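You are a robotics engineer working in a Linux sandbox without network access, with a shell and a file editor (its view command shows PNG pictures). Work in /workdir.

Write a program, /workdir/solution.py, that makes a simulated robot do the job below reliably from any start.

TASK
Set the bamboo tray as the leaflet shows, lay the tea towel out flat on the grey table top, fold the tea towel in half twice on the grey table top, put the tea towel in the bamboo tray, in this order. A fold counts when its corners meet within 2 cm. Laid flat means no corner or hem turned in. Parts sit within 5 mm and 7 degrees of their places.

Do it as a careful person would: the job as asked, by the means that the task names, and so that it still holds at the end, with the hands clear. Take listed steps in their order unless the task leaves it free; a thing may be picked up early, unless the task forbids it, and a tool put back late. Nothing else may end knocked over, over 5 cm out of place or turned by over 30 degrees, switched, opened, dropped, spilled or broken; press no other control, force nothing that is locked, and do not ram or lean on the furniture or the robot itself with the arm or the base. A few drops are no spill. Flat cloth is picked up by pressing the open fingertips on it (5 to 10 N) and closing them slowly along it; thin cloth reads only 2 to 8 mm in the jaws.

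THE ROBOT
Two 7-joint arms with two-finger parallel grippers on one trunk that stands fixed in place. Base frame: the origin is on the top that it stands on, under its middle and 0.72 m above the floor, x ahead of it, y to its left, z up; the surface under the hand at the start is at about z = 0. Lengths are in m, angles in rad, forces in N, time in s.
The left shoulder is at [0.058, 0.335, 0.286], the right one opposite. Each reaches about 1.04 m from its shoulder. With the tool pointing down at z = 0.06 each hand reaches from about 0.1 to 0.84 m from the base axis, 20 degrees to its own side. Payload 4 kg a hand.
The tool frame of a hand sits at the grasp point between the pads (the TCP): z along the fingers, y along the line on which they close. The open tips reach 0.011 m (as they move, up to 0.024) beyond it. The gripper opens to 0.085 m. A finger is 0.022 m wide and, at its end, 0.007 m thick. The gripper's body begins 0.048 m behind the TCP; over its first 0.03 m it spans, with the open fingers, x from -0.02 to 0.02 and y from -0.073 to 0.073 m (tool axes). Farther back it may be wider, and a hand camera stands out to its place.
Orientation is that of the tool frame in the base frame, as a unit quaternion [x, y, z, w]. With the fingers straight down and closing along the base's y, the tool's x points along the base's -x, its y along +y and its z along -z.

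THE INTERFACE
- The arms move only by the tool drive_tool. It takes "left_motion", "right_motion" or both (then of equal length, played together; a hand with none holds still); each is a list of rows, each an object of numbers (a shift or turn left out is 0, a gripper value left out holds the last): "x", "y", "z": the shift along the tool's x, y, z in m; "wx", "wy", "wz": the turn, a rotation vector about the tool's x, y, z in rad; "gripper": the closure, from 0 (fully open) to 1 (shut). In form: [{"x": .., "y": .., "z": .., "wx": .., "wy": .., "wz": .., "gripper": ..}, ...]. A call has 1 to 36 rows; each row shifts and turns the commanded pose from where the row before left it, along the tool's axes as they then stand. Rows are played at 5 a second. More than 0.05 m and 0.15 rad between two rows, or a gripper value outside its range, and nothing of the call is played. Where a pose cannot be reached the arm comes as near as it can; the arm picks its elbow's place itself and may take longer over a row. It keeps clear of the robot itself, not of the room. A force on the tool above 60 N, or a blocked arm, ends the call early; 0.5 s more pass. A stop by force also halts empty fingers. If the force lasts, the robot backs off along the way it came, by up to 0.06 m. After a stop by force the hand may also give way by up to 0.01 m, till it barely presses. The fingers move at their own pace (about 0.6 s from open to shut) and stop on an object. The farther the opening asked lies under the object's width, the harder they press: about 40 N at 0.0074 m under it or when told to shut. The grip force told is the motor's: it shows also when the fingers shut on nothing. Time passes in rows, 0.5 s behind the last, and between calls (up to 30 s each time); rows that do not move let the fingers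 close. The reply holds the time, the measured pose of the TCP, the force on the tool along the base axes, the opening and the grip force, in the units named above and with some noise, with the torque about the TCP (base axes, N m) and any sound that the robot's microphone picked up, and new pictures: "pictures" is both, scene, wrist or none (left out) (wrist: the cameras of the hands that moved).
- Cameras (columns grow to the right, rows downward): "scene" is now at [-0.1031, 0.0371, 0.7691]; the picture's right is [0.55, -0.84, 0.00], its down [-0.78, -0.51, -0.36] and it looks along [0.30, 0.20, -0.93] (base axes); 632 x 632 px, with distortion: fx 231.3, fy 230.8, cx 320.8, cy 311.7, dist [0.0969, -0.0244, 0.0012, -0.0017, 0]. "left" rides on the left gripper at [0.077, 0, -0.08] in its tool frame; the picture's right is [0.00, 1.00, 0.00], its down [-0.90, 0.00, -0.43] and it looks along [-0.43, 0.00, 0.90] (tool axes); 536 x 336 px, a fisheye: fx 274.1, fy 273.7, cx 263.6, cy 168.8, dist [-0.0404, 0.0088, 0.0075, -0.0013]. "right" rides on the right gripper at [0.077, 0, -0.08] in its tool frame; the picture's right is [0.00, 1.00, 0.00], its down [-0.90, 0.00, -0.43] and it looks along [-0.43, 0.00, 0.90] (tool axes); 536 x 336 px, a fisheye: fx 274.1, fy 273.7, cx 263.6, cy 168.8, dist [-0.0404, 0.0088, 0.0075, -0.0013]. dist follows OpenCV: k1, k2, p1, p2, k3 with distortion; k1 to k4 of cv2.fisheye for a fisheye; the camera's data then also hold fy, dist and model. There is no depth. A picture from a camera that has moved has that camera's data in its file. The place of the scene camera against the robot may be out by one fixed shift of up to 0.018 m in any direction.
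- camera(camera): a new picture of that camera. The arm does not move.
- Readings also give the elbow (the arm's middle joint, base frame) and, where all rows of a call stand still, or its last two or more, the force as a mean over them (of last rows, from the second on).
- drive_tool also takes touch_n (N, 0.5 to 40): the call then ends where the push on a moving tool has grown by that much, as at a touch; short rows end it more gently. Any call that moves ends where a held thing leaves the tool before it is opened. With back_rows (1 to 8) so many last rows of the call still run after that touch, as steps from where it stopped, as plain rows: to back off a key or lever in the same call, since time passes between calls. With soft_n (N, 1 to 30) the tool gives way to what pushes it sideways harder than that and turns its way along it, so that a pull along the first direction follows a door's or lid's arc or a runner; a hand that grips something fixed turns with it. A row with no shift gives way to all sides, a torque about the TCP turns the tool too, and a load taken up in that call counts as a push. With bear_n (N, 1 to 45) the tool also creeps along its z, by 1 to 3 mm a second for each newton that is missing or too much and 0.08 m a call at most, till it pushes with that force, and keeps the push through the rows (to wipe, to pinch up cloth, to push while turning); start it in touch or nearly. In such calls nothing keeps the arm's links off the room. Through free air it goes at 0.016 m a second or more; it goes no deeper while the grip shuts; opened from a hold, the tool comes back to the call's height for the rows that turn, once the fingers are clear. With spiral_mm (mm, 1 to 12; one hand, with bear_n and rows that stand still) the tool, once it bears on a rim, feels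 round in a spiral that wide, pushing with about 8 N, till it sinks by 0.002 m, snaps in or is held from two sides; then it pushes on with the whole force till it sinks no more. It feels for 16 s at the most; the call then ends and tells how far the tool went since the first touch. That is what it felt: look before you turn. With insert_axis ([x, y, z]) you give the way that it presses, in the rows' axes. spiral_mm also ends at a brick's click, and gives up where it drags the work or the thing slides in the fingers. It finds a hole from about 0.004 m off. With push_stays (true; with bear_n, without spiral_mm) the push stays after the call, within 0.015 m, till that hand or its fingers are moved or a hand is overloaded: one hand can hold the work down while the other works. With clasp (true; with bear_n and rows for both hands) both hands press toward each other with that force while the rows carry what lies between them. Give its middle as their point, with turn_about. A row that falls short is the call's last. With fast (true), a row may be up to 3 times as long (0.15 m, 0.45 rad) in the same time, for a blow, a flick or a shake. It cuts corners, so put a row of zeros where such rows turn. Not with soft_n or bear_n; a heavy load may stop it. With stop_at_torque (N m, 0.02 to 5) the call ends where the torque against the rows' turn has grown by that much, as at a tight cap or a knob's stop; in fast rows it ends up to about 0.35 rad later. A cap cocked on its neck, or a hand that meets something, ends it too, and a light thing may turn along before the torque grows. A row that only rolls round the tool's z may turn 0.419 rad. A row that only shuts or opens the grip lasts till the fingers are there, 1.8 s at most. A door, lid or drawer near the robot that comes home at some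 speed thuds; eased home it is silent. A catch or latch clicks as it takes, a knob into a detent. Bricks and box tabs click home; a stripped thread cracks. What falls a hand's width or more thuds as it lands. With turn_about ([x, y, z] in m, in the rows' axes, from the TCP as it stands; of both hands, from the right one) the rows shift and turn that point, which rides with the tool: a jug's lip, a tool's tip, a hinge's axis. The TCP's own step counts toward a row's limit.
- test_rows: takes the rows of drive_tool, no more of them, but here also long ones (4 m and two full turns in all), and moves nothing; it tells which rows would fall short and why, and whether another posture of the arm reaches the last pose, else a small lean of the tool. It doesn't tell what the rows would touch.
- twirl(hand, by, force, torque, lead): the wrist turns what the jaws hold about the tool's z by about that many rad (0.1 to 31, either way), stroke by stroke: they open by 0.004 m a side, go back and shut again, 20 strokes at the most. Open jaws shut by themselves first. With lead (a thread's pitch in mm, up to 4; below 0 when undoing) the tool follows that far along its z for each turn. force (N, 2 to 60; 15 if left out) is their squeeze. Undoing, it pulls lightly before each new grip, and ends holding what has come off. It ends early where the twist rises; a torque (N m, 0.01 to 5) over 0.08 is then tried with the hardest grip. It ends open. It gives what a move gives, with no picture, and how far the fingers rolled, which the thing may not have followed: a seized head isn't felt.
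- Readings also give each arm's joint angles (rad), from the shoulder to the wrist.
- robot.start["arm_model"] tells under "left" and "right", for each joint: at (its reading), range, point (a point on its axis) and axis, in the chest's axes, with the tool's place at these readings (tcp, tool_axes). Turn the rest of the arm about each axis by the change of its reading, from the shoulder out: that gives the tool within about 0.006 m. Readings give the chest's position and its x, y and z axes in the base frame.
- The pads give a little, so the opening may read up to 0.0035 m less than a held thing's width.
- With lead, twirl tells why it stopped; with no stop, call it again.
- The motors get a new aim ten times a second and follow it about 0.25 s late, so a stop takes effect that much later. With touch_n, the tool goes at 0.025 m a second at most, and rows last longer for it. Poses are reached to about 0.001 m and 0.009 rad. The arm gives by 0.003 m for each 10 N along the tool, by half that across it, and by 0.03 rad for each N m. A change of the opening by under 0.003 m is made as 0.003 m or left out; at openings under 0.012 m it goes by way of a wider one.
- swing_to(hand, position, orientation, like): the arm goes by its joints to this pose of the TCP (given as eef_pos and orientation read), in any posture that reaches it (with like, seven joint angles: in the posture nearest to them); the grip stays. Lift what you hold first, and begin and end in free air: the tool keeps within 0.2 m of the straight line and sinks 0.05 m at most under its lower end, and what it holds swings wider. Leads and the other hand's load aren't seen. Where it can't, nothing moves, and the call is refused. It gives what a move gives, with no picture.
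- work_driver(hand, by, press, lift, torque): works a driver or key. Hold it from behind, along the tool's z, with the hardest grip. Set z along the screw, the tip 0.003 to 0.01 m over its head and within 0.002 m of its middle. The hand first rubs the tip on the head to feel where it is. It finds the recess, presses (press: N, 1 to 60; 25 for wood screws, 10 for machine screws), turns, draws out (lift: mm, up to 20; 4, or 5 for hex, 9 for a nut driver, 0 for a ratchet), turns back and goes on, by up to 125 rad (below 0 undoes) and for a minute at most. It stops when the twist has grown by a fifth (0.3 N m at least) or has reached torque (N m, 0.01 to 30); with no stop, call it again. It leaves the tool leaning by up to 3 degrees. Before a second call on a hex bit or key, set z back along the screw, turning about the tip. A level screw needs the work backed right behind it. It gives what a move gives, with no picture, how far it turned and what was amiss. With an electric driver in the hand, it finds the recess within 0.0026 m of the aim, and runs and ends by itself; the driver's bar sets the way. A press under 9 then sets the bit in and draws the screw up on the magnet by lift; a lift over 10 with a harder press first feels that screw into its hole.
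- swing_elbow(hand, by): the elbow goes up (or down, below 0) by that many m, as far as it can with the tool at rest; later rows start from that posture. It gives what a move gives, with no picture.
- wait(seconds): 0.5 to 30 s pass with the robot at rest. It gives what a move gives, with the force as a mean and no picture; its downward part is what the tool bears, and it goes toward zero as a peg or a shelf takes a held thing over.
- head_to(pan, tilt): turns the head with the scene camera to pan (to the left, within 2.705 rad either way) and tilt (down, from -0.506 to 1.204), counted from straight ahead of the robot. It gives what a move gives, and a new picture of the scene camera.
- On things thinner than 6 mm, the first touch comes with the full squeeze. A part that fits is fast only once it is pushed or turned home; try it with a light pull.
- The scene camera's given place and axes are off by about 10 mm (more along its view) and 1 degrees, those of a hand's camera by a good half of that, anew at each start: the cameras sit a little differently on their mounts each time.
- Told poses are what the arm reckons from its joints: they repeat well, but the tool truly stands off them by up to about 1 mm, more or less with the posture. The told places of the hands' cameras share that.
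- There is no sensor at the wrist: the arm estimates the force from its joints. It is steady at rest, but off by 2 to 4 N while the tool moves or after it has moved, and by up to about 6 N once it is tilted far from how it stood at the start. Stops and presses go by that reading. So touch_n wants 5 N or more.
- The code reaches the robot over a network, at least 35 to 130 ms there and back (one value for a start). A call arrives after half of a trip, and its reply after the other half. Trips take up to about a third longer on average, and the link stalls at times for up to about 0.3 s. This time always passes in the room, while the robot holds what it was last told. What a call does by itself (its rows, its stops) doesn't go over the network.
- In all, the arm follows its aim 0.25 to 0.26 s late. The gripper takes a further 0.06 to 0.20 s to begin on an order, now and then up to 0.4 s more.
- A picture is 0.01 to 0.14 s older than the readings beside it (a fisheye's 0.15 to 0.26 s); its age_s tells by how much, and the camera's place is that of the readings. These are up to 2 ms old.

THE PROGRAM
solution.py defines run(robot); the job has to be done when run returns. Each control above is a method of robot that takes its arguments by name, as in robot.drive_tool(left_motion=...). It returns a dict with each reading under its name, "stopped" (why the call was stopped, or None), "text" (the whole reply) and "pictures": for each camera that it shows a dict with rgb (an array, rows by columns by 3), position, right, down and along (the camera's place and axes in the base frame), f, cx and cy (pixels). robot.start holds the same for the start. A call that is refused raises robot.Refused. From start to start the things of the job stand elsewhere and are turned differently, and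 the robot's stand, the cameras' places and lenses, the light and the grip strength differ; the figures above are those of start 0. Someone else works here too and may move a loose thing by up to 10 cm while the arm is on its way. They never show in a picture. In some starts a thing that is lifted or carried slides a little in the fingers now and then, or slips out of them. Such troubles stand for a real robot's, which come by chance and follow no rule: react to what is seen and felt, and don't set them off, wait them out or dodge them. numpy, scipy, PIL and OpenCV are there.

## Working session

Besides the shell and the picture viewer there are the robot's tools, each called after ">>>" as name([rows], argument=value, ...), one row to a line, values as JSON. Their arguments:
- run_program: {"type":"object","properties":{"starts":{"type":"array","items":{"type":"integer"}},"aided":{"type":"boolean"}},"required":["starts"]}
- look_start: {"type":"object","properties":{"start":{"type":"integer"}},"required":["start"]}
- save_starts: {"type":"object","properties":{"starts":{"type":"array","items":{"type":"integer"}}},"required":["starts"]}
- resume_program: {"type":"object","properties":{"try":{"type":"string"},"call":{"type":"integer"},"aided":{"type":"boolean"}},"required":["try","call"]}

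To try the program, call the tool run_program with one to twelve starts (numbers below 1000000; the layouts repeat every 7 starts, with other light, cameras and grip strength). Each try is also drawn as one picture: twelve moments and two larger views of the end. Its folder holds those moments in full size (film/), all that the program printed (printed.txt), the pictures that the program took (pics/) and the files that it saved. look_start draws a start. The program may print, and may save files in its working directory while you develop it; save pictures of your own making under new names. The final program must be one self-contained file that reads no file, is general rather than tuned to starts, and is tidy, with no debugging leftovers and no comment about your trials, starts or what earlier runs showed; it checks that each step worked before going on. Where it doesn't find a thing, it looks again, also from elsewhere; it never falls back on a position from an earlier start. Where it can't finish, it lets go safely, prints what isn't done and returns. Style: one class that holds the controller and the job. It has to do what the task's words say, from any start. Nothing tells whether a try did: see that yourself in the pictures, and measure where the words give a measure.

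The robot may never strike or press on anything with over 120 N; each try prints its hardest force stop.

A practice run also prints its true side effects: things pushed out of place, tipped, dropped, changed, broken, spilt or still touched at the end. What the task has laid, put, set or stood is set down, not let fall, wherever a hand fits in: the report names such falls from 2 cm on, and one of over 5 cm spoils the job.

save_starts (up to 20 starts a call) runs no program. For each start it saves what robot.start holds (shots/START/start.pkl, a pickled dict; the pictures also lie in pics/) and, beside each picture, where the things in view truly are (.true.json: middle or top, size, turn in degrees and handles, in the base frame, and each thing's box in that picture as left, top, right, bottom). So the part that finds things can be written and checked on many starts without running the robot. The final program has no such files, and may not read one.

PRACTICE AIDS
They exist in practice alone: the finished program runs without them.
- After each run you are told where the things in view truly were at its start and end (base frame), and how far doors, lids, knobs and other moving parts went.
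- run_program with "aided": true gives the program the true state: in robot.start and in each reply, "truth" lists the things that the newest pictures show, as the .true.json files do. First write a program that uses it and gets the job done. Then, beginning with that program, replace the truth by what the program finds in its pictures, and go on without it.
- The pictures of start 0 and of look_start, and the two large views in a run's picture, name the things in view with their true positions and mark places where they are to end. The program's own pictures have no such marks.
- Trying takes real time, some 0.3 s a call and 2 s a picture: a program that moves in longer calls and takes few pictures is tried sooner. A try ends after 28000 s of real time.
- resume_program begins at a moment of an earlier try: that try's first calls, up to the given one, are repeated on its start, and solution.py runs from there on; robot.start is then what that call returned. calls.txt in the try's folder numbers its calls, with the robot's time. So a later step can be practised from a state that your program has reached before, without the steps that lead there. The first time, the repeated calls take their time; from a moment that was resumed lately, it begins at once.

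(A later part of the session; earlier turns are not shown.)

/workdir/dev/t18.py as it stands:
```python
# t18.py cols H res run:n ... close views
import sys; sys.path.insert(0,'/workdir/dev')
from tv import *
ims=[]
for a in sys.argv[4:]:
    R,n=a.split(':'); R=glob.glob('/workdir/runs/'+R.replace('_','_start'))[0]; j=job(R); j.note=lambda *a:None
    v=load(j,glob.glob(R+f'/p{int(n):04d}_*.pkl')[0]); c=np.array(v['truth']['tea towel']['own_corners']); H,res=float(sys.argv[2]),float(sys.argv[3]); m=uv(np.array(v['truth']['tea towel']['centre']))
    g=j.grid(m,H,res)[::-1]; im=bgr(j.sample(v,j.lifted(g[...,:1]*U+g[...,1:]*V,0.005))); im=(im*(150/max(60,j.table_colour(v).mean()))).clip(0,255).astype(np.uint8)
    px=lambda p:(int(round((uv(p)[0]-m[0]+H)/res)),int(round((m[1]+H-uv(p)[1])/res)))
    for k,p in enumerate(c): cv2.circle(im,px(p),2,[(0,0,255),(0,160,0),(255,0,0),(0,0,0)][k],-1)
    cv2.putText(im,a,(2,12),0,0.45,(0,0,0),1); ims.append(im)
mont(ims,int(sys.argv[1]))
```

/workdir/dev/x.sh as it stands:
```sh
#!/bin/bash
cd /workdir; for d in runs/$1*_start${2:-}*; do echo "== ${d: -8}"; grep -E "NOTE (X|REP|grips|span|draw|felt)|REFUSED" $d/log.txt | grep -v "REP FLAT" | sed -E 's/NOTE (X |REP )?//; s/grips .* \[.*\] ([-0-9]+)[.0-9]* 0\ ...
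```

```bash
cd /workdir; for b in 057 058 059 060 061 062 066; do ls -d runs/${b}_* 2>/dev/null | wc -l; done; for b in 058 059 060 061 062; do dev/x.sh $b 2>/dev/null | grep -E "^==|iron|FOLD1|FOLD2|STOWED" | cut -c1-130; done | head -220
```

```text
12
12
1
1
1
12
12
== start100
== start101
  iron 261 0:-1/4/z7 1*2/-2/z9 2*0/-1/z5 3:3/0/z4 seen 1/2 R
  FOLD1 277 01:0/-3|7 23:8/1|9 z [2 8 6 1] 0.52 0.017 folded [9.0 -6.0] [0.0 0.0 1.0 1.0] [4.0 9.0] felt 0.0004
  FOLD2 303 01:0/6|10 02:-5/12|16 03:3/11|16 12:-5/6|8 13:3/6|7 23:8/-1|8 z [12 4 2 1] 0.28 0.024
  iron 465 0*-3/3/z2 1:3/2/z1 2:3/-3/z1 3*3/-3/z7 seen 3/4 R
  FOLD1 481 01:10/1|10 23:-2/-9|14 z [8 7 6 16] 0.51 0.018 folded [3.0 -4.0] [1.0 -2.0 3.0 8.0] [3.0 9.0] felt -0.0002
  FOLD2 516 01:9/4|10 02:4/-14|16 03:2/-1|7 12:-5/-18|19 13:-7/-4|11 23:-2/13|14 z [4 4 9 11] 0.27 0.022
  STOWED 554 01:0/8|9 02:16/-1|17 03:5/1|8 12:16/-9|19 13:5/-8|12 23:-11/1|12 z [9 8 13 15] 0.27 0.024 folded [-2.0 -0.0] [10.0 -1
== start102
  iron 311 0*17/29/z1 1:14/-10/z24 2:3/-0/z8 3*5/2/z1 seen 20/19 R g88:23 s23
  iron 361 0*-2/-6/z8 1:1/-2/z2 2:-1/2/z5 3*11/4/z16 seen 2/18 R g0:31 s31
  iron 394 0:-3/2/z2 1*7/-4/z16 2*2/2/z10 3:3/2/z1 seen 2/4 R
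  FOLD1 410 01:6/-1|19 23:3/3|7 z [1 19 15 9] 0.52 0.019 folded [10.0 -6.0] [-2.0 -1.0 0.0 5.0] [4.0 9.0] felt -0.001
  FOLD2 436 01:4/9|10 02:-4/6|9 03:1/10|12 12:-8/-4|9 13:-2/1|4 23:6/4|7 z [9 6 4 3] 0.27 0.029
  iron 608 0*-0/-4/z9 1:3/-5/z1 2:-0/-0/z1 3*5/5/z13 seen 8/7 
  FOLD1 624 01:9/4|12 23:-1/1|8 z [10 4 11 19] 0.5 0.021 folded [3.0 -5.0] [1.0 4.0 -5.0 1.0] [3.0 9.0] felt -0.0013
  FOLD2 650 01:6/-11|12 02:5/4|10 03:-1/4|6 12:-1/14|16 13:-7/14|17 23:-6/0|6 z [14 14 6 9] 0.28 0.019
== start103
  iron 278 0:-1/2/z1 1*6/-2/z13 2*0/2/z4 3:0/1/z1 seen 2/2 R
  FOLD1 294 01:-4/-1|13 23:11/7|13 z [5 17 3 5] 0.52 0.017 folded [10.0 -3.0] [0.0 1.0 1.0 -1.0] [4.0 9.0] felt 0.0009
  FOLD2 320 01:-8/4|9 02:-10/16|21 03:1/22|24 12:-2/12|13 13:8/18|21 23:11/6|12 z [14 10 5 4] 0.28 0.047
  iron 641 0*-3/3/z3 1:1/-1/z1 2:9/-0/z17 3*25/3/z3 seen 14/9 R g-2:31 s33
  iron 674 0:-5/-4/z4 1*3/-3/z13 2*3/1/z3 3:26/-3/z3 seen 7/7  done 1659.0 
== start104
  iron 269 0:-2/4/z1 1*2/1/z9 2*0/0/z1 3:1/1/z2 seen 1/2 R
  FOLD1 285 01:-13/6|17 23:7/-3|8 z [1 10 3 1] 0.53 0.016 folded [7.0 -10.0] [0.0 -1.0 -1.0 2.0] [4.0 9.0] felt 0.0
  FOLD2 311 01:-13/-2|15 02:-14/-4|17 03:-8/-8|15 12:-1/-2|3 13:5/-6|9 23:6/-4|7 z [10 4 2 1] 0.27 0.037
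  iron 512 0*-0/-4/z1 1:6/-3/z1 2:2/0/z5 3*0/1/z1 seen 3/5 R
  FOLD1 528 01:7/3|8 23:-4/10|11 z [3 1 12 11] 0.51 0.016 folded [0.0 -6.0] [-1.0 0.0 -2.0 0.0] [3.0 9.0] felt 0.0009
  FOLD2 554 01:-1/-25|26 02:4/-18|19 03:-3/-16|16 12:5/8|12 13:-1/10|12 23:-6/2|7 z [6 8 1 2] 0.28 0.02
  STOWED 592 01:23/-3|23 02:18/8|20 03:13/1|14 12:-5/11|14 13:-10/4|13 23:-5/-6|8 z [12 14 7 7] 0.28 0.024 folded [-2.0 -7.0] [9.0
== start105
  iron 261 0:3/-1/z1 1*4/7/z1 2*-2/2/z3 3:1/-0/z2 seen 5/5 R
  FOLD1 277 01:-6/3|6 23:8/-3|9 z [1 2 4 1] 0.51 0.017 folded [6.0 -10.0] [0.0 -5.0 1.0 0.0] [4.0 9.0] felt 0.0009
  FOLD2 303 01:-6/1|6 02:-8/6|11 03:0/4|12 12:-2/5|7 13:6/3|12 23:8/-2|10 z [12 11 7 1] 0.27 0.026
  STOWED 345 01:-6/6|9 02:-12/6|14 03:-9/13|18 12:-6/0|6 13:-3/7|9 23:3/7|8 z [14 11 10 7] 0.27 0.028 folded [-4.0 0.0] [-26.0 -18
  iron 456 0*-1/0/z1 1:1/-2/z1 2:2/-0/z1 3*0/1/z1 seen 2/4 R
  FOLD1 472 01:4/-5|6 23:21/7|22 z [2 2 6 4] 0.5 0.019 folded [2.0 -8.0] [2.0 9.0 17.0 1.0] [3.0 9.0] draw .44 g19:19 s22 .74 g-1:
  iron 544 0:-3/-3/z1 1*-3/-1/z2 2*7/8/z1 3:4/-1/z4 seen 5/9 
  FOLD1 560 01:-6/16|17 23:57/-13|59 z [1 1 1 1] 0.53 0.035 folded [10.0 -7.0] [1.0 -3.0 0.0 -2.0] [4.0 9.0] felt 0.0003
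  FOLD2 595 01:-5/16|17 02:1/8|21 03:58/21|63 12:6/-8|21 13:63/5|64 23:57/13|59 z [1 2 20 12] 0.27 0.044
== start106
  iron 262 0:-4/1/z1 1*2/-1/z9 2*3/4/z13 3:3/2/z4 seen 3/2 R
  FOLD1 278 01:-1/1|8 23:4/-3|12 z [3 11 12 1] 0.52 0.018 folded [8.0 -10.0] [2.0 0.0 -2.0 0.0] [4.0 9.0] felt -0.0009
  FOLD2 304 01:1/2|3 02:-1/2|4 03:5/-2|7 12:-1/0|2 13:4/-4|7 23:6/-4|7 z [6 4 3 1] 0.27 0.028
  STOWED 342 01:-4/7|8 02:-8/6|10 03:-3/14|15 12:-4/-1|4 13:1/7|8 23:5/8|9 z [11 10 8 7] 0.27 0.03 folded [-8.0 -2.0] [8.0 -1.0] [
== start107
  iron 278 0:-2/0/z1 1*5/3/z3 2*2/3/z10 3:1/0/z1 seen 3/9 R
  FOLD1 294 01:-4/1|5 23:3/6|11 z [1 4 13 4] 0.52 0.017 folded [10.0 -7.0] [1.0 -2.0 0.0 0.0] [4.0 9.0] felt -0.0003
  FOLD2 320 01:0/3|3 02:-4/9|14 03:2/13|17 12:-4/6|12 13:2/11|15 23:6/4|7 z [12 12 2 2] 0.28 0.025
  STOWED 358 01:-6/8|10 02:-15/5|17 03:-16/12|22 12:-9/-4|13 13:-11/4|15 23:-1/7|7 z [15 17 9 7] 0.29 0.027 folded [-0.0 3.0] [-23
  iron 479 0:-3/0/z1 1*4/3/z2 2*3/1/z11 3:-1/-0/z1 seen 2/4 R
  FOLD1 495 01:-5/-2|7 23:7/11|19 z [1 5 16 3] 0.51 0.017 folded [8.0 -7.0] [1.0 -1.0 1.0 0.0] [4.0 9.0] felt -0.0001
  FOLD2 521 01:-3/6|7 02:-4/12|14 03:6/21|23 12:-1/6|12 13:8/16|21 23:9/9|13 z [11 14 4 3] 0.28 0.028
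== start108
  iron 261 0:-2/4/z2 1*5/-1/z10 2*3/3/z9 3:3/1/z1 seen 3/3 R
  FOLD1 277 01:-6/4|11 23:6/-4|11 z [1 9 9 1] 0.51 0.017 folded [9.0 -8.0] [1.0 -2.0 -2.0 0.0] [4.0 9.0] felt 0.0005
  FOLD2 303 01:-7/-3|13 02:-8/13|21 03:-3/8|18 12:-1/16|16 13:4/11|13 23:6/-4|7 z [17 7 2 1] 0.28 0.026
  iron 522 0:2/-5/z10 1*-0/-3/z10 2*4/3/z7 3:5/-1/z1 seen 2/2 R
  FOLD1 538 01:2/23|24 23:71/18|73 z [1 7 8 2] 0.51 0.05 folded [8.0 -12.0] [1.0 0.0 -1.0 1.0] [4.0 9.0] felt 0.0002
  FOLD2 573 01:2/22|23 02:11/13|17 12:9/-9|13 z [1 8 5 6] 0.3 0.039
== start109
  iron 261 0:1/-1/z1 1*4/-1/z10 2*2/4/z10 3:2/-0/z3 seen 2/3 R
  FOLD1 277 01:1/-2|5 23:6/-0|10 z [5 10 9 1] 0.52 0.017 folded [10.0 -7.0] [0.0 0.0 -1.0 0.0] [4.0 9.0] felt 0.0005
  FOLD2 303 01:1/5|5 02:-1/6|7 03:6/6|10 12:-1/1|2 13:6/1|7 23:7/0|7 z [6 4 3 1] 0.27 0.027
  STOWED 341 01:-6/6|9 02:-11/6|13 03:-11/13|18 12:-5/-1|5 13:-5/6|9 23:0/7|7 z [12 10 9 7] 0.27 0.027 folded [-0.0 4.0] [-24.0 -1
  iron 428 0:-1/-5/z3 1*-2/-1/z1 2*5/3/z1 3:4/-1/z6 seen 2/3 R
  FOLD1 444 01:-6/-3|6 23:6/0|6 z [1 1 1 1] 0.52 0.018 folded [6.0 -6.0] [-1.0 0.0 -2.0 0.0] [4.0 9.0] felt 0.0006
  FOLD2 470 01:-6/-3|6 02:-1/2|13 03:4/-6|14 12:5/5|15 13:10/-3|16 23:5/-8|9 z [1 1 14 13] 0.27 0.025
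  iron 639 0:-1/0/z1 1*5/3/z9 2*2/4/z11 3:-0/-1/z8 seen 1/2 R
  FOLD1 655 01:14/-16|21 23:3/18|20 z [1 5 14 6] 0.5 0.02 folded [15.0 2.0] [0.0 0.0 0.0 13.0] [4.0 9.0] felt 0.0005
  FOLD2 681 12:-25/30|40 13:-22/49|53 23:3/18|21 z [1 4 14 5] 0.34 0.031
== _start98
  iron 281 0:-4/3/z1 1*3/-1/z10 2*4/4/z12 3:3/1/z2 seen 1/7 R
  FOLD1 297 01:-8/5|13 23:3/-4|12 z [2 11 12 1] 0.51 0.016 folded [6.0 -8.0] [1.0 -1.0 0.0 1.0] [4.0 9.0] felt 0.0008
  FOLD2 323 01:-9/-5|11 02:-12/6|14 03:-6/1|8 12:-3/11|12 13:4/6|8 23:6/-5|9 z [7 5 6 1] 0.27 0.047
  iron 441 0:-2/-0/z11 1*2/-4/z1 2*8/-0/z1 3:2/-3/z6 seen 4/7 
  FOLD1 457 01:-4/-3|5 23:1/-2|2 z [1 2 1 1] 0.52 0.018 folded [10.0 -8.0] [-3.0 -1.0 -2.0 -2.0] [4.0 9.0] felt -0.0003
  FOLD2 492 01:-2/-2|3 02:13/-47|51 03:11/-70|71 12:16/-45|50 13:13/-68|70 23:-3/-23|24 z [1 2 16 10] 0.25 0.034
  iron 605 0:2/3/z1 1*9/2/z17 2*3/2/z9 3:2/1/z1 seen 3/8 R
  FOLD1 621 01:-6/6|16 23:3/-0|5 z [3 17 14 10] 0.52 0.017 folded [9.0 -8.0] [-1.0 -1.0 1.0 -1.0] [4.0 9.0] felt 0.0002
  FOLD2 647 01:4/3|14 02:-12/8|18 03:-8/8|18 12:-16/5|17 13:-13/6|14 23:4/1|4 z [17 4 6 4] 0.26 0.04
  STOWED 689 01:-4/6|7 02:-11/2|11 03:-11/6|13 12:-6/-4|7 13:-6/1|7 23:0/4|5 z [11 10 9 7] 0.27 0.039 folded [-7.0 -2.0] [11.0 -1.
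== _start99
  iron 263 0:-4/4/z2 1*1/-3/z7 2*7/2/z13 3:4/1/z2 seen 2/3 
  FOLD1 279 01:-4/1|8 23:6/-1|14 z [1 8 14 1] 0.52 0.018 folded [10.0 -8.0] [0.0 -1.0 0.0 0.0] [4.0 9.0] felt -0.0001
  FOLD2 305 01:-4/6|11 02:-6/-2|16 03:2/-4|17 12:-2/-8|9 13:6/-9|13 23:8/-1|9 z [17 8 3 1] 0.27 0.03
  STOWED 347 01:2/-4|5 02:8/-4|11 03:11/4|13 12:6/-1|7 13:8/7|12 23:2/8|8 z [14 11 9 7] 0.26 0.034 folded [-12.0 -4.0] [-1.0 4.0] 
== start103
FOLD1 4 01:-4/-1|13 23:11/7|13 z [5 17 3 5] 0.52 0.017 SLID 13 01:-4/-1|13 23:11/8|13 z [5 17 3 5] 0.53 0.017 felt 0.0004
  FOLD2 47 01:11/-3|28 02:-19/-4|29 03:-9/4|28 12:-30/-1|31 13:-21/6|21 23:10/7|13 z [31 6 10 5] 0.26 0.047 
== start103
FOLD1 4 01:-4/-1|13 23:11/7|13 z [5 17 3 5] 0.52 0.017 SLID 13 01:-4/-1|13 23:11/7|13 z [5 17 3 5] 0.52 0.017 felt 0.0006
  FOLD2 47 01:-8/5|11 02:-11/4|13 03:0/8|12 12:-3/-1|3 13:8/4|9 23:11/5|12 z [12 6 5 3] 0.28 0.031 
== start103
FOLD1 4 01:-4/-1|13 23:11/7|13 z [5 17 3 5] 0.52 0.017 SLID 13 01:-4/-1|13 23:11/8|13 z [5 17 3 5] 0.52 0.017 felt 0.0007
  FOLD2 30 01:-9/12|17 02:-14/3|15 03:-4/7|11 12:-5/-9|11 13:5/-5|7 23:10/4|11 z [10 3 5 3] 0.27 0.027
  STOWED 76 01:-12/-2|16 02:-4/-7|11 03:-8/4|15 12:8/-5|10 13:4/6|7 23:-4/11|12 z [19 9 12 7] 0.28 0.031 
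== start110
  iron 280 0:2/-3/z2 1*5/-1/z9 2*3/0/z6 3:4/1/z3 seen 4/4 R
  FOLD1 296 01:0/0|8 23:8/-3|11 z [9 17 8 1] 0.51 0.018 folded [8.0 -7.0] [0.0 0.0 -1.0 -1.0] [4.0 9.0] felt -0.0002
  FOLD2 323 01:-2/1|3 02:-6/10|12 03:4/6|9 12:-4/9|10 13:6/6|9 23:9/-4|10 z [7 5 2 1] 0.27 0.036 folded [-2.0 -1.0] [2.0 -5.0] [3.
  STOWED 353 01:-1/-1|2 02:-11/-1|12 03:-6/6|11 12:-11/-1|11 13:-6/7|10 23:5/8|9 z [13 11 9 7] 0.28 0.035 folded [-4.0 -0.0] [10.0
== start111
  iron 295 0:4/-0/z2 1*5/-2/z11 2*0/1/z4 3:2/1/z2 seen 3/3 R
  FOLD1 311 01:-1/-8|13 23:6/4|7 z [1 12 6 7] 0.52 0.017 folded [10.0 -6.0] [-1.0 0.0 1.0 0.0] [4.0 9.0] felt -0.0002
  FOLD2 338 01:-3/8|10 02:-8/6|13 03:-3/8|13 12:-5/-2|6 13:0/0|4 23:5/2|5 z [12 7 4 3] 0.27 0.027 folded [1.0 -2.0] [1.0 10.0] [3.
  STOWED 368 01:-11/4|12 02:-13/1|15 03:-13/6|16 12:-1/-3|7 13:-1/1|7 23:0/4|4 z [15 14 8 7] 0.28 0.028 folded [-5.0 -7.0] [12.0 -
== start112
  iron 330 0:-1/2/z1 1*2/-1/z8 2*3/1/z8 3:3/3/z2 seen 2/4 R
  FOLD1 346 01:-2/1|8 23:5/-2|10 z [1 9 10 1] 0.52 0.018 folded [9.0 -8.0] [0.0 -1.0 0.0 0.0] [4.0 9.0] felt 0.0002
  FOLD2 373 01:-3/-0|4 02:-8/2|9 03:-1/-2|6 12:-5/2|5 13:2/-2|4 23:7/-4|8 z [7 4 3 1] 0.27 0.023 folded [1.0 3.0] [1.0 0.0] [3.0 4
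  STOWED 403 01:-1/1|2 02:-6/-2|7 03:-3/4|6 12:-5/-4|6 13:-1/3|4 23:4/6|8 z [11 10 9 7] 0.28 0.027 folded [-3.0 -3.0] [8.0 -1.0] [
== start113
  iron 261 0:-3/5/z1 1*2/-1/z10 2*5/-1/z9 3:5/2/z4 seen 3/4 R
  FOLD1 277 01:-1/3|11 23:8/-0|11 z [1 12 8 1] 0.51 0.017 folded [7.0 -11.0] [1.0 0.0 -1.0 -2.0] [4.0 9.0] felt -0.0004
  FOLD2 304 01:-1/-0|2 02:-4/-1|7 03:5/-2|8 12:-2/-1|5 13:6/-2|8 23:8/-1|9 z [7 5 1 1] 0.27 0.023 folded [-1.0 -1.0] [2.0 0.0] [3.
  STOWED 334 01:-2/4|5 02:-4/1|7 03:-3/8|10 12:-2/-2|4 13:-1/5|6 23:1/7|7 z [12 10 7 7] 0.27 0.028 folded [-5.0 -5.0] [4.0 -1.0] [
== start114
  iron 262 0:-1/-4/z5 1*4/-3/z9 2*12/9/z17 3:3/2/z2 seen 4/6 
  FOLD1 278 01:0/-3|9 23:-7/1|18 z [1 10 18 1] 0.51 0.018 folded [9.0 -7.0] [0.0 0.0 -4.0 -1.0] [4.0 9.0] felt -0.0012
  FOLD2 305 01:-2/4|4 02:-7/0|7 03:-5/-1|11 12:-5/-4|6 13:-3/-4|10 23:2/-1|8 z [11 10 9 1] 0.28 0.024 folded [1.0 3.0] [12.0 12.0]
  STOWED 335 01:-6/5|9 02:-6/-2|8 03:-6/1|11 12:0/-7|7 13:1/-4|7 23:1/4|6 z [16 13 12 7] 0.28 0.028 folded [-1.0 -2.0] [9.0 0.0] [
== start115
  iron 416 0:1/3/z6 1*9/0/z14 2*1/2/z8 3:3/-2/z1 seen 3/3 R
  FOLD1 432 01:1/1|14 23:6/8|14 z [1 15 17 7] 0.51 0.017 folded [9.0 -6.0] [-1.0 -2.0 1.0 0.0] [4.0 9.0] felt 0.0012
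  FOLD2 459 01:4/4|16 02:-9/12|20 03:-1/17|26 12:-13/8|16 13:-6/13|15 23:8/5|12 z [21 6 8 1] 0.27 0.027 folded [5.0 2.0] [3.0 -1.0
  STOWED 489 01:-10/6|17 02:-19/1|24 03:-23/9|31 12:-9/-5|10 13:-13/4|15 23:-4/8|11 z [26 13 12 7] 0.28 0.033 folded [-2.0 0.0] [1
== start116
  iron 263 0:1/-3/z1 1*4/-2/z10 2*2/4/z11 3:4/-0/z2 seen 2/8 
  FOLD1 279 01:-2/-2|7 23:4/-2|11 z [8 14 11 1] 0.52 0.017 folded [10.0 -8.0] [0.0 0.0 0.0 0.0] [4.0 9.0] felt 0.0003
  FOLD2 306 01:-4/1|7 02:-8/3|11 03:-2/-1|9 12:-5/2|5 13:1/-1|4 23:6/-4|8 z [10 4 3 1] 0.27 0.022 folded [2.0 -2.0] [3.0 -1.0] [3.
  STOWED 336 01:-3/1|4 02:-8/-3|9 03:-4/3|7 12:-6/-4|7 13:-1/1|4 23:4/6|7 z [12 10 9 7] 0.28 0.028 folded [-3.0 -4.0] [9.0 -1.0] [
== start117
  iron 283 0*-1/-1/z4 1:3/-1/z1 2:3/-3/z1 3*8/-2/z14 seen 2/6 
  FOLD1 299 01:4/4|6 23:-2/-9|17 z [5 1 6 20] 0.52 0.02 folded [4.0 -6.0] [4.0 0.0 -1.0 0.0] [3.0 9.0] felt -0.0001
  FOLD2 326 01:4/-8|10 02:-1/-8|10 03:-8/-13|16 12:-5/-1|11 13:-11/-6|14 23:-6/-5|9 z [6 11 1 6] 0.28 0.024 folded [4.0 3.0] [7.0 
  STOWED 356 01:11/3|14 02:8/1|10 03:11/-5|12 12:-3/-1|12 13:-1/-8|11 23:2/-6|8 z [12 19 7 11] 0.28 0.035 folded [3.0 -3.0] [5.0 0
== start118
  iron 261 0:-1/-1/z1 1*6/-1/z12 2*2/3/z11 3:3/0/z3 seen 4/3 R
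  FOLD1 277 01:23/-4|26 23:4/1|13 z [3 14 13 1] 0.51 0.019 folded [14.0 -8.0] [11.0 -1.0 -2.0 0.0] [4.0 9.0] felt -0.0002
  FOLD2 305 01:23/13|26 02:9/18|20 03:16/19|25 12:-13/5|14 13:-6/6|10 23:7/1|8 z [1 5 4 1] 0.28 0.028 folded [7.0 1.0] [-13.0 -23.
  STOWED 335 01:-13/27|30 02:-24/17|29 03:28/20|35 12:-11/-10|15 13:41/-7|42 23:52/3|52 z [7 10 9 7] 0.28 0.04 folded [-1.0 4.0] [
== start119
  iron 261 0:-2/-0/z1 1*2/-1/z10 2*3/2/z8 3:3/1/z3 seen 3/6 R
  FOLD1 277 01:-1/0|9 23:6/-1|9 z [2 11 8 1] 0.52 0.018 folded [8.0 -10.0] [1.0 -1.0 0.0 0.0] [4.0 9.0] felt -0.0006
  FOLD2 304 01:-1/6|11 02:-8/6|17 03:-1/3|14 12:-7/0|8 13:0/-3|6 23:7/-3|8 z [15 6 2 1] 0.28 0.024 folded [2.0 0.0] [12.0 9.0] [3.
  STOWED 334 01:-6/4|9 02:-10/-3|14 03:-6/3|12 12:-4/-7|9 13:0/-1|4 23:4/6|7 z [17 11 8 7] 0.28 0.028 folded [-3.0 -3.0] [9.0 0.0]
== start120
  iron 318 0*-0/-1/z8 1:2/0/z1 2:1/1/z1 3*11/-4/z5 seen 7/9 R
  FOLD1 334 01:8/-2|9 23:-1/-5|9 z [7 2 1 8] 0.51 0.014 folded [4.0 -3.0] [4.0 4.0 -7.0 -1.0] [3.0 9.0] felt -0.0002
  FOLD2 361 01:3/-7|11 02:-5/-16|17 03:-6/-19|21 12:-8/-9|17 13:-9/-12|19 23:-1/-3|3 z [5 13 1 1] 0.27 0.02 folded [5.0 3.0] [7.0 
  STOWED 391 01:7/4|12 02:13/-1|13 03:13/-4|13 12:6/-5|12 13:6/-8|14 23:-1/-4|4 z [7 16 7 7] 0.27 0.025 folded [1.0 -2.0] [2.0 5.0
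== start121
  iron 339 0:-2/-3/z1 1*8/3/z10 2*1/2/z6 3:3/3/z1 seen 2/10 R g0:31 s32
  iron 372 0*-0/-4/z14 1:0/-2/z1 2:-0/-1/z1 3*8/2/z17 seen 2/3 R
  FOLD1 388 01:2/9|13 23:1/-13|19 z [16 7 4 18] 0.49 0.022 folded [7.0 -6.0] [3.0 5.0 -1.0 6.0] [3.0 9.0] felt -0.0013
  FOLD2 415 01:6/-14|16 02:1/7|9 03:-3/-3|4 12:-4/21|24 13:-8/11|15 23:-4/-10|13 z [9 14 3 10] 0.28 0.03 folded [0.0 5.0] [-4.0 -1
  STOWED 445 01:19/4|20 02:-7/1|9 03:1/-3|3 12:-26/-2|27 13:-18/-6|19 23:8/-4|11 z [17 19 11 17] 0.28 0.035 folded [5.0 -4.0] [-18
```

```bash
cd /workdir; for s in 123 124 125 128 131; do echo == $s; grep -E "NOTE (REP SEEN|ready|missing|grips|draw)" runs/066_start$s/log.txt | cut -c1-150; done; ls runs/066_start123/*right.pkl | xargs -n1 basename | tr '\n' ' '; cat dev/harness.py | sed -n 1,200p
```

```text
== 123
NOTE draw [0.9557, 0.526]
NOTE grips 0.3846 [0.342, 0.1949] 67.1653 0.3846
NOTE grips 0.4563 [0.3841, 0.196] 81.2744 0.3098
NOTE grips 0.5687 [0.2942, 0.1158] 5.8671 0.3123
NOTE missing [1.0, 1.0, 0.0, 10.0, 1.0, 1.0] [8.0, 2.0, -2.0, 11.0]
NOTE ready [[0.148, 0.5023], [0.1382, 0.4882]] [[0.0786, 0.0883], [0.3572, 0.3634]]
NOTE ready [[0.148, 0.5023], [0.1382, 0.4882]] [[0.0786, 0.0883], [0.3572, 0.3634]]
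NOTE grips 0.4571 [0.3247, 0.0967] 0.8839 0.3125
NOTE missing [4.0, 0.0, 5.0, 2.0, 0.0, 0.0] [-2.0, 4.0, 8.0, 2.0]
NOTE ready [[0.1229, 0.4783], [0.1318, 0.4882]] [[0.0831, 0.0802], [0.3614, 0.3575]]
NOTE ready [[0.1229, 0.4783], [0.1318, 0.4882]] [[0.0831, 0.0802], [0.3614, 0.3575]]
NOTE missing [4.0, 0.0, 5.0, 2.0, 0.0, 0.0] [-2.0, 4.0, 8.0, 2.0]
NOTE missing [4.0, 0.0, 2.0, 1.0, 0.0, 0.0] [0.0, 0.0, 4.0, 1.0]
NOTE ready [[0.1234, 0.4784], [0.1322, 0.4914]] [[0.0855, 0.0799], [0.366, 0.3589]]
NOTE missing [4.0, 0.0, 2.0, 1.0, 0.0, 0.0] [0.0, 0.0, 4.0, 1.0]
== 124
NOTE draw [0.9519, 0.5336]
NOTE grips 0.384 [0.3318, 0.1942] 60.8707 0.384
NOTE grips 0.3346 [0.3674, 0.2099] 73.0032 0.3255
NOTE grips 0.4058 [0.2687, 0.134] -3.8871 0.2817
NOTE missing [5.0, 1.0, 1.0, 16.0, 1.0, -1.0] [8.0, 0.0, 2.0, 9.0]
NOTE ready [[0.1296, 0.4811], [0.1235, 0.4687]] [[0.0888, 0.0819], [0.3603, 0.3624]]
NOTE ready [[0.1296, 0.4811], [0.1235, 0.4687]] [[0.0888, 0.0819], [0.3603, 0.3624]]
NOTE grips 0.5751 [0.3074, 0.1003] -0.8227 0.305
NOTE missing [14.0, 2.0, 2.0, 3.0, -1.0, 1.0] [-1.0, 11.0, 8.0, 2.0]
NOTE ready [[0.124, 0.4745], [0.1313, 0.4867]] [[0.0817, 0.0828], [0.3562, 0.3604]]
NOTE ready [[0.124, 0.4745], [0.1313, 0.4867]] [[0.0817, 0.0828], [0.3562, 0.3604]]
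NOTE missing [14.0, 2.0, 2.0, 3.0, -1.0, 1.0] [-1.0, 11.0, 8.0, 2.0]
NOTE missing [1.0, 2.0, 1.0, 1.0, -1.0, -1.0] [0.0, 10.0, 6.0, 2.0]
NOTE ready [[0.1238, 0.4778], [0.1274, 0.4877]] [[0.0839, 0.0827], [0.365, 0.3634]]
NOTE missing [1.0, 2.0, 1.0, 1.0, -1.0, -1.0] [0.0, 10.0, 6.0, 2.0]
== 125
NOTE draw [0.9491, 0.5316]
NOTE grips 0.3762 [0.314, 0.2126] 53.0253 0.3762
NOTE grips 0.4304 [0.3751, 0.1925] 79.2013 0.2939
NOTE grips 0.568 [0.3036, 0.1227] 3.5154 0.3106
NOTE missing [1.0, 1.0, 4.0, 11.0, -1.0, -1.0] [11.0, 7.0, 3.0, 12.0]
NOTE ready [[0.1282, 0.4796], [0.1297, 0.4844]] [[0.0856, 0.071], [0.3641, 0.3496]]
NOTE ready [[0.1282, 0.4796], [0.1297, 0.4844]] [[0.0856, 0.071], [0.3641, 0.3496]]
NOTE grips 0.5674 [0.3033, 0.0961] -1.8792 0.3082
NOTE missing [13.0, 2.0, 2.0, 4.0, -1.0, 0.0] [2.0, 7.0, 4.0, 6.0]
NOTE ready [[0.1213, 0.4799], [0.126, 0.4867]] [[0.0757, 0.0764], [0.355, 0.3557]]
NOTE ready [[0.1213, 0.4799], [0.126, 0.4867]] [[0.0757, 0.0764], [0.355, 0.3557]]
NOTE missing [13.0, 2.0, 2.0, 4.0, -1.0, 0.0] [2.0, 7.0, 4.0, 6.0]
NOTE missing [5.0, 1.0, 3.0, 1.0, -1.0, 0.0] [-2.0, 6.0, 3.0, 1.0]
NOTE ready [[0.1159, 0.4756], [0.1249, 0.4867]] [[0.0839, 0.0807], [0.3643, 0.3597]]
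NOTE missing [5.0, 1.0, 3.0, 1.0, -1.0, 0.0] [-2.0, 6.0, 3.0, 1.0]
== 128
NOTE draw [0.9558, 0.5273]
NOTE grips 0.3876 [0.3427, 0.1971] 66.7813 0.3876
NOTE grips 0.4501 [0.3934, 0.1836] 81.0645 0.2991
NOTE grips 0.3577 [0.3775, 0.1943] 74.8659 0.3577
NOTE grips 0.3728 [0.279, 0.0839] 16.5385 0.2685
NOTE grips 0.2012 [0.3079, 0.2242] 30.2209 0.2301
NOTE grips 0.2316 [0.2949, 0.2458] 78.2415 0.263
NOTE draw [0.224, 0.2489]
NOTE grips 0.3736 [0.3495, 0.2033] 71.3455 0.3736
NOTE grips 0.1774 [0.3744, 0.231] 94.7759 0.1963
NOTE grips 0.1703 [0.3964, 0.2369] 82.6746 0.1955
NOTE grips 0.3863 [0.3516, 0.1366] 13.3336 0.2426
NOTE missing [2.0, 0.0, 1.0, 4.0, 0.0, 8.0] [1.0, -1.0, 2.0, 5.0]
NOTE ready [[0.1791, 0.4544], [0.1713, 0.4495]] [[0.0574, 0.0455], [0.4006, 0.3961]]
NOTE ready [[0.1791, 0.4544], [0.1713, 0.4495]] [[0.0574, 0.0455], [0.4006, 0.3961]]
NOTE grips 0.5632 [0.4361, 0.2196] 90.6822 0.3024
NOTE missing [0.0, 4.0, 3.0, 2.0, 1.0, -1.0] [2.0, 4.0, -2.0, 6.0]
NOTE ready [[0.1511, 0.4991], [0.1335, 0.4902]] [[0.0804, 0.0785], [0.3587, 0.357]]
NOTE ready [[0.1511, 0.4991], [0.1335, 0.4902]] [[0.0804, 0.0785], [0.3587, 0.357]]
NOTE ready [[0.1511, 0.4991], [0.1335, 0.4902]] [[0.0804, 0.0785], [0.3587, 0.357]]
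NOTE grips 0.4517 [0.3251, 0.1093] 3.9133 0.3089
NOTE missing [1.0, 0.0, 2.0, 3.0, 1.0, 0.0] [3.0, 3.0, -2.0, 2.0]
NOTE ready [[0.1401, 0.4952], [0.1349, 0.4855]] [[0.0793, 0.1029], [0.3606, 0.3802]]
NOTE ready [[0.1401, 0.4952], [0.1349, 0.4855]] [[0.0793, 0.1029], [0.3606, 0.3802]]
NOTE ready [[0.1401, 0.4952], [0.1349, 0.4855]] [[0.0793, 0.1029], [0.3606, 0.3802]]
NOTE missing [1.0, 0.0, 2.0, 3.0, 1.0, 0.0] [3.0, 3.0, -2.0, 2.0]
NOTE missing [1.0, 0.0, 1.0, 2.0, 1.0, -1.0] [3.0, 1.0, 0.0, 1.0]
NOTE ready [[0.1328, 0.4908], [0.1295, 0.4843]] [[0.0866, 0.1073], [0.3684, 0.3855]]
NOTE ready [[0.1328, 0.4908], [0.1295, 0.4843]] [[0.0866, 0.1073], [0.3684, 0.3855]]
NOTE missing [1.0, 0.0, 1.0, 2.0, 1.0, -1.0] [3.0, 1.0, 0.0, 1.0]
NOTE draw [0.6729, 0.1167]
== 131
NOTE draw [0.9573, 0.5285]
NOTE grips 0.3788 [0.3518, 0.1965] 68.2736 0.3788
NOTE grips 0.4365 [0.4024, 0.2072] 77.8273 0.304
NOTE draw [0.2048, 0.1297]
NOTE grips 0.3864 [0.2923, 0.1576] -6.8765 0.2506
NOTE grips 0.4887 [0.4341, 0.2911] 88.4988 0.2268
NOTE missing [7.0, 1.0, 2.0, 8.0, -1.0, -1.0] [0.0, 13.0, 9.0, 8.0]
NOTE ready [[0.1875, 0.4634], [0.1832, 0.4598]] [[0.0472, 0.0571], [0.4051, 0.4125]]
NOTE ready [[0.1875, 0.4634], [0.1832, 0.4598]] [[0.0472, 0.0571], [0.4051, 0.4125]]
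NOTE grips 0.5692 [0.4451, 0.2336] 90.6809 0.3061
NOTE missing [2.0, 2.0, 0.0, 5.0, -1.0, -1.0] [-1.0, 3.0, 4.0, 9.0]
NOTE ready [[0.1289, 0.4871], [0.1313, 0.4893]] [[0.0784, 0.0795], [0.3596, 0.3585]]
NOTE ready [[0.1289, 0.4871], [0.1313, 0.4893]] [[0.0784, 0.0795], [0.3596, 0.3585]]
NOTE missing [2.0, 2.0, 0.0, 5.0, -1.0, -1.0] [-1.0, 3.0, 4.0, 9.0]
NOTE missing [2.0, 3.0, 1.0, 1.0, -1.0, -2.0] [-1.0, 1.0, 6.0, 2.0]
NOTE ready [[0.124, 0.4809], [0.1271, 0.4875]] [[0.09, 0.0913], [0.3726, 0.3733]]
NOTE missing [2.0, 3.0, 1.0, 1.0, -1.0, -2.0] [-1.0, 1.0, 6.0, 2.0]
p0006_right.pkl p0009_right.pkl p0012_right.pkl p0015_right.pkl p0018_right.pkl p0021_right.pkl p0182_right.pkl p0185_right.pkl p0188_right.pkl p0196_right.pkl p0216_right.pkl p0232_right.pkl p0249_right.pkl p0266_right.pkl p0283_right.pkl p0299_right.pkl p0315_right.pkl p0324_right.pkl p0345_right.pkl p0359_right.pkl p0375_right.pkl p0379_right.pkl p0387_right.pkl 
import pickle, time
U=np.array([1,1])/2**.5; V=np.array([-1,1])/2**.5
def uv(p): p=np.asarray(p,float); return np.stack([p[...,:2]@U,p[...,:2]@V],-1)
def uvz(p): p=np.asarray(p,float); return np.concatenate([uv(p),p[...,2:3]],-1)
def xy(u,v): return u*U+v*V
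def Y(a): return np.radians(a+45)
def P(u,v,z,yaw,lean=0,toward=0): return TeaTrayJob.pose(xy(u,v),z,Y(yaw),np.radians(lean)*TeaTrayJob.heading(Y(toward)))
def r3(a,n=3): return np.round(np.asarray(a,float),n).tolist()
LOG=open('log.txt','w')
def log(*a): print(*a,file=LOG,flush=True)
class Spy:
    """logs calls and saves pictures with their truth"""
    def __init__(s,robot):
        s._r=robot; s.Refused=robot.Refused; s.n=0; s.truth={t['name']:t for t in robot.start.get('truth',[])}; s.last=robot.start
        s.start=dict(robot.start); s.start.setdefault('arm_model',ARM); s.job=None; s.t0=time.time()
        pickle.dump(s.start,open('start.pkl','wb'))
    def __getattr__(s,name):
        f=getattr(s._r,name)
        def g(**k):
            s.n+=1
            try: r=f(**k)
            except s.Refused as e: log(s.n,name,'REFUSED',e); raise
            if r.get('pictures'):
                s.truth={t['name']:t for t in r.get('truth',[])}
                for c,pic in r['pictures'].items():
                    pickle.dump(dict(pic=pic,cam=c,truth=r.get('truth'),state={k:v for k,v in s.last.items() if k not in('pictures','truth','arm_model','text')},mount={k:v.copy() for k,v in s.job.mounts.items()},edge=s.job.edge,tray=s.job.tray),open(f'p{s.n:04d}_{c}.pkl','wb'))
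                t=s.truth.get('tea towel')
                log(s.n,name,k.get('camera'),*(['towel',r3(uvz(t['own_corners'])),t['lies_open'],t['top_z']] if t and s.towel else []))
            if 'left_eef_pos' in r and name!='test_rows':
                s.last=r
                hs=[h for h in HANDS if h+'_motion' in k or k.get('hand')==h]
                if name!='camera':
                  log(s.n,name,'t%.0f/%.0f'%(r['time_s'],time.time()-s.t0),{a:b for a,b in k.items() if 'motion' not in a and a not in('position','orientation','like','hand')} or '',
                    *[f"{h[0]}{r3(uvz(r[h+'_eef_pos']),4)} w{r[h+'_width']} F{r[h+'_wrist_force']} q{r3(r[h+'_joint angles'],1)}" for h in hs],(r['stopped'] or '')[:150],
                    *[l[:140] for l in r['text'].split('\n') if ('sound' in l or 'short' in l or 'heard' in l or 'spiral' in l)])
            return r
        return g
    towel=False
ARM={'left': {'at': [-0.3831, 0.41539, 0.44942, 1.47061, -0.18186, 1.29748, -2.29197], 'range': [[-3.05433, 3.05433], [-2.19911, 2.19911], [-3.05433, 3.05433], [0.03491, 2.53073], [-3.05433, 3.05433], [-2.04204, 2.04204], [-3.05433, 3.05433]], 'point': [[0.06, 0.33, -0.1283], [0.058, 0.335, 0.0], [0.1343, 0.3726, 0.1925], [0.2176, 0.4, 0.3839], [0.3547, 0.5462, 0.3265], [0.4223, 0.6226, 0.2979], [0.4222, 0.6226, 0.1304]], 'axis': [[0.0, 0.0, -1.0], [-0.3738, 0.9275, 0.0], [0.3743, 0.1508, 0.915], [-0.7054, 0.6868, 0.1753], [0.6364, 0.7226, -0.2701], [-0.7502, 0.6612, 0.0013], [-0.0011, 0.0007, -1.0]], 'slides': [False, False, False, False, False, False, False], 'tcp': [0.4221, 0.6227, -0.0116], 'tool_axes': [[-1.0, 0.0012, 0.0011], [0.0012, 1.0, 0.0007], [-0.0011, 0.0007, -1.0]]}, 'right': {'at': [0.89989, 0.48293, 0.01361, 1.36886, -0.00628, 1.2877, 2.25531], 'range': [[-3.05433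, 3.05433], [-2.19911, 2.19911], [-3.05433, 3.05433], [0.03491, 2.53073], [-3.05433, 3.05433], [-2.04204, 2.04204], [-3.05433, 3.05433]], 'point': [[0.06, -0.33, -0.1283], [0.0642, -0.3333, 0.0], [0.1299, -0.2608, 0.1864], [0.1857, -0.1803, 0.3726], [0.3075, -0.0211, 0.3148], [0.3717, 0.0578, 0.2855], [0.3718, 0.0582, 0.118]], 'axis': [[0.0, 0.0, 1.0], [-0.7832, 0.6217, 0.0], [-0.2887, -0.3637, -0.8857], [-0.7757, 0.6311, -0.0063], [-0.6078, -0.7442, 0.2772], [-0.7746, 0.6325, -0.0003], [-0.0017, -0.0016, 1.0]], 'slides': [False, False, False, False, False, False, False], 'tcp': [0.3721, 0.0584, -0.024], 'tool_axes': [[-1.0, 0.0002, -0.0017], [0.0002, 1.0, 0.0016], [0.0017, 0.0016, -1.0]]}}
def tw(r,cam='scene'):
    r.towel=True; r.camera(camera=cam); t=r.truth.get('tea towel')
    return None if t is None else np.array(t['own_corners'])
def look(j,h):
    j.robot.towel=True; j.state=j.robot.wait(seconds=0.5); j.robot.camera(camera=h)
def pinch(j,ps,op=0.04,force=7):
    j.follow({h:[np.r_[p[:2],0.07,p[3:]],np.r_[p[:2],0.034,p[3:]]] for h,p in ps.items()},opening=op)
    for h,p in ps.items():
        j.move(h,np.r_[p[:2],0.01,p[3:]],step=0.004,touch_n=5)
        j.drive({h:[dict(gripper=float(g)) for g in np.linspace(j.closure(op),1,6)[1:]]+[{}]},bear_n=force)
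def cp(j,h,c,i,k,m,along=0.02,inw=0.015,flip=False):
    """pinch pose at corner i, hem toward k, other hem toward m"""
    a=c[k,:2]-c[i,:2]; a/=np.linalg.norm(a); b=np.array([-a[1],a[0]]); b*=np.sign(b@(c[m,:2]-c[i,:2]))
    yaw=j.bearing(a if a@U>0 else -a)
    return j.reachable(h,j.pose(c[i,:2]+along*a+inw*b,0.025,yaw))
def hp(j,h,corner,a,body,along=0.02,inw=0.013,pref=0):
    """pinch pose: corner, hem direction a, a point on the body side"""
    a=a[:2]/np.linalg.norm(a[:2]); b=np.array([-a[1],a[0]]); b*=np.sign(b@(body[:2]-corner[:2]))
    yaw=j.bearing(a)+(np.pi if h=='left' else 0)*0+pref
    return j.reachable(h,j.pose(corner[:2]+along*a+inw*b,0.025,yaw))
def lay(j,drop,vend,uc=0.305,travel=None):
    L,R=HANDS; r=j.robot; a,b=j.here(L),j.here(R); d=a[:2]-b[:2]; span=np.linalg.norm(d); rot=j.wrap(Y(0)-j.bearing(d))
    yl,yr=a[3]+rot,b[3]+rot; v0=vend-(travel or drop+0.06)
    def at(v,z,span): return {L:j.reachable(L,j.pose(xy(uc+span/2,v),z,yl)),R:j.reachable(R,j.pose(xy(uc-span/2,v),z,yr))}
    def go(ps,**k): return j.follow({h:[p[h] for p in ps] for h in HANDS},**k)
    go([{L:j.raised(a,0.08),R:j.raised(b,0.08)},at(v0,drop+0.04,span-0.01)])
    go([at(v0,drop+0.04,span+0.1)],step=0.002,touch_n=5)
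    span=np.linalg.norm(j.here(L)[:2]-j.here(R)[:2])-0.006; log('span',span); tw(r)
    go([at(v0+0.03,drop+0.01,span),at(v0+0.3*(vend-v0),0.85*drop,span),at(v0+0.7*(vend-v0),0.4*drop,span),at(vend,0.034,span)],step=0.03)
    tw(r); j.set_opening([L,R],0.04)
    j.follow({L:[j.raised(j.here(L),0.06),P(0.55,-0.08,0.25,0)],R:[j.raised(j.here(R),0.06),P(0.3,-0.13,0.3,0)]},opening=0.085)
    look(j,R); return tw(r)
def pinch2(j,ps,op=0.024,force=8):
    j.follow({h:[np.r_[p[:2],0.07,p[3:]],np.r_[p[:2],0.036,p[3:]]] for h,p in ps.items()},opening=op)
    j.follow({h:[np.r_[p[:2],0.029,p[3:]]] for h,p in ps.items()},step=0.004,touch_n=5)
    j.drive({h:[{},{},{}]+[dict(gripper=float(g)) for g in np.linspace(j.closure(op),1,5)[1:]]+[{}] for h in ps},bear_n=force)
    if min(j.width(h) for h in ps)<0.0006: raise SystemExit('missed')
def tc(j,h):
    look(j,h); return np.array(j.robot.truth['tea towel']['own_corners'])
def fold(j,ends,H,lean,zend=0.034):
    S={h:j.here(h) for h in ends}; ways={}
    for h,e in ends.items():
        s=S[h]; d=e-s[:2]; n=d/np.linalg.norm(d)
        ways[h]=[j.reachable(h,j.pose(s[:2]+d*t,zend+H*z,s[3],-n*np.radians(lean)*k)) for t,z,k in [(0.1,0.25,0),(0.3,0.8,0),(0.5,1,0.3),(0.75,0.75,0.7),(0.93,0.3,1),(1,0,1)]]
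    j.follow(ways,step=0.02); tw(j.robot)
    j.set_opening(list(ends),0.025,2)
    j.follow({h:[j.here(h)+np.r_[-0.045*j.tool_axes(j.here(h))[:,2],0,0,0]] for h in ends},step=0.02)
def lay3(j,drop,end,way,travel):
    """lays along table yaw `way`, the hands' middle ending at end (u,v)"""
    L,R=HANDS; r=j.robot; a,b=j.here(L),j.here(R); d=a[:2]-b[:2]; span=np.linalg.norm(d)
    n=j.heading(Y(way)); t=j.heading(Y(90 if way==0 else 0)); rot=j.wrap(j.bearing(t)-j.bearing(d)); yl,yr=a[3]+rot,b[3]+rot; e=xy(*end)
    def at(k,z,span): c=e-n*travel*(1-k); return {L:j.reachable(L,j.pose(c+t*span/2,z,yl)),R:j.reachable(R,j.pose(c-t*span/2,z,yr))}
    def go(ps,**k): return j.follow({h:[p[h] for p in ps] for h in HANDS},**k)
    go([{L:j.raised(a,0.08),R:j.raised(b,0.08)},at(0.4,drop+0.04,span-0.01),at(0,drop+0.04,span-0.01)])
    go([at(0,drop+0.04,span+0.1)],step=0.002,touch_n=5)
    span=np.linalg.norm(j.here(L)[:2]-j.here(R)[:2])-0.006; log('span',span); tw(r)
    go([at(0.1,drop+0.01,span),at(0.3,0.85*drop,span),at(0.5,0.63*drop,span),at(0.7,0.4*drop,span),at(1,0.034,span)],step=0.03)
    j.set_opening([L,R],0.04)
    j.follow({h:[j.raised(j.here(h),0.08)] for h in HANDS})
    return tw(r)
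def restore(j,state):
    j.mounts={k:np.array(v) for k,v in state['mount'].items()}; j.edge=np.array(state['edge']); j.tray=np.array(state['tray']); j.placed=list(j.PARTS); j.robot.towel=True; j.board=np.r_[j.spot(-0.01,0.125),j.edge[0]]
def rep(j,tag):
    t=j.robot.truth.get('tea towel')
    if not t: log('NOTE REP',tag,'unseen'); return
    c=uvz(t['own_corners']); d=lambda a,b:np.linalg.norm(c[a]-c[b])
    s=' '.join(f"{a}{b}:{(c[b]-c[a])[0]*1e3:.0f}/{(c[b]-c[a])[1]*1e3:.0f}|{d(a,b)*1e3:.0f}" for a in range(4) for b in range(a+1,4) if d(a,b)<0.12)
    log('NOTE REP',tag,j.robot.n,s,'z',np.round(c[:,2]*1e3).astype(int).tolist(),t['lies_open'],t['top_z'])
def stage(j,tag,ends):
    out=[]
    for h in HANDS:
        v=j.look(h); t=j.towel_map(v,j.here(h)[:2],0.16,0.006); d=uv(t['dots']); e=ends[h]
        d=d[(np.abs(np.abs(d[:,1]-e[1])-0.06)<0.025)]; out.append(h[0]+str(np.sort(np.round((d[:,0]-e[0])*1e3).astype(int)).tolist()))
    c=uvz(j.robot.truth['tea towel']['own_corners']); k={h:np.argsort(np.abs(c[:,1]-ends[h][1]))[:2] for h in HANDS}
    log('NOTE',tag,j.robot.n,*out,*[h[0]+str(np.round((c[np.sort(k[h])]-np.r_[ends[h],0])*1e3).astype(int).tolist()) for h in HANDS])
def dogs(j,t):
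    c=np.array(j.robot.truth['tea towel']['own_corners']); I=j.towel_corners(t,j.margins(t)).reshape(4,2); ax=j.towel_axes(t); out={}
    for i,s in zip(I,np.array([[-1,-1],[-1,1],[1,-1],[1,1]])):
        k=np.linalg.norm(c[:,:2]-i,axis=1).argmin(); d=s@ax/2**.5
        out[int(k)]=dict(c=i,d=d,tip=(i-c[k,:2])@d,side=(i-c[k,:2])@j.turned(d,np.pi/2),z=c[k,2],g=any(np.linalg.norm(h-i)<0.09 for h in j.held))
    return out
def dtxt(D): return ' '.join(f"{k}{'*' if D[k]['g'] else ':'}{D[k]['tip']*1e3:.0f}/{D[k]['side']*1e3:.0f}/z{D[k]['z']*1e3:.0f}" for k in sorted(D))
rng=np.random.default_rng(int(time.time()*1e6)%2**31)
END=[1e9]
def mark(j,tag):
    r=j.robot; r.towel=True
    if 'tea towel' not in r.truth: log('NOTE X',tag,r.n); return
    if tag in('SEEN','IRONED'):
        t=sys._getframe(2).f_locals['towel']
        if t is None or not j.lies_open(t): log('NOTE X shut',r.n,r.truth['tea towel']['lies_open'])
        else: h,c=j.turned_in(t); log('NOTE X',dict(SEEN='open',IRONED='iron')[tag],r.n,dtxt(dogs(j,t)),'seen %.0f/%.0f'%(h*1e3,c.max()*1e3),'R'*int(j.lies_ready(t)))
        if j.state['time_s']>END[0] and not j.lies_ready(t): raise RuntimeError('time')
        return
    if tag.startswith('SUB'):
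        if tag[-1]!='1': return
        r.camera(camera='scene')
    rep(j,tag)
import sys
```

```bash
cd /workdir; python3 dev/t18.py 4 0.26 0.0016 066_123:232 066_123:249 066_124:232 066_124:249 066_125:232 066_125:249 066_128:232 066_128:249 066_131:232 066_131:249 066_126:232 066_126:250
```

```text
Traceback (most recent call last):
  File "/workdir/dev/t18.py", line 7, in <module>
    v=load(j,glob.glob(R+f'/p{int(n):04d}_*.pkl')[0]); c=np.array(v['truth']['tea towel']['own_corners']); H,res=float(sys.argv[2]),float(sys.argv[3]); m=uv(np.array(v['truth']['tea towel']['centre']))
             ~~~~~~~~~~~~~~~~~~~~~~~~~~~~~~~~~~~~^^^
IndexError: list index out of range
```

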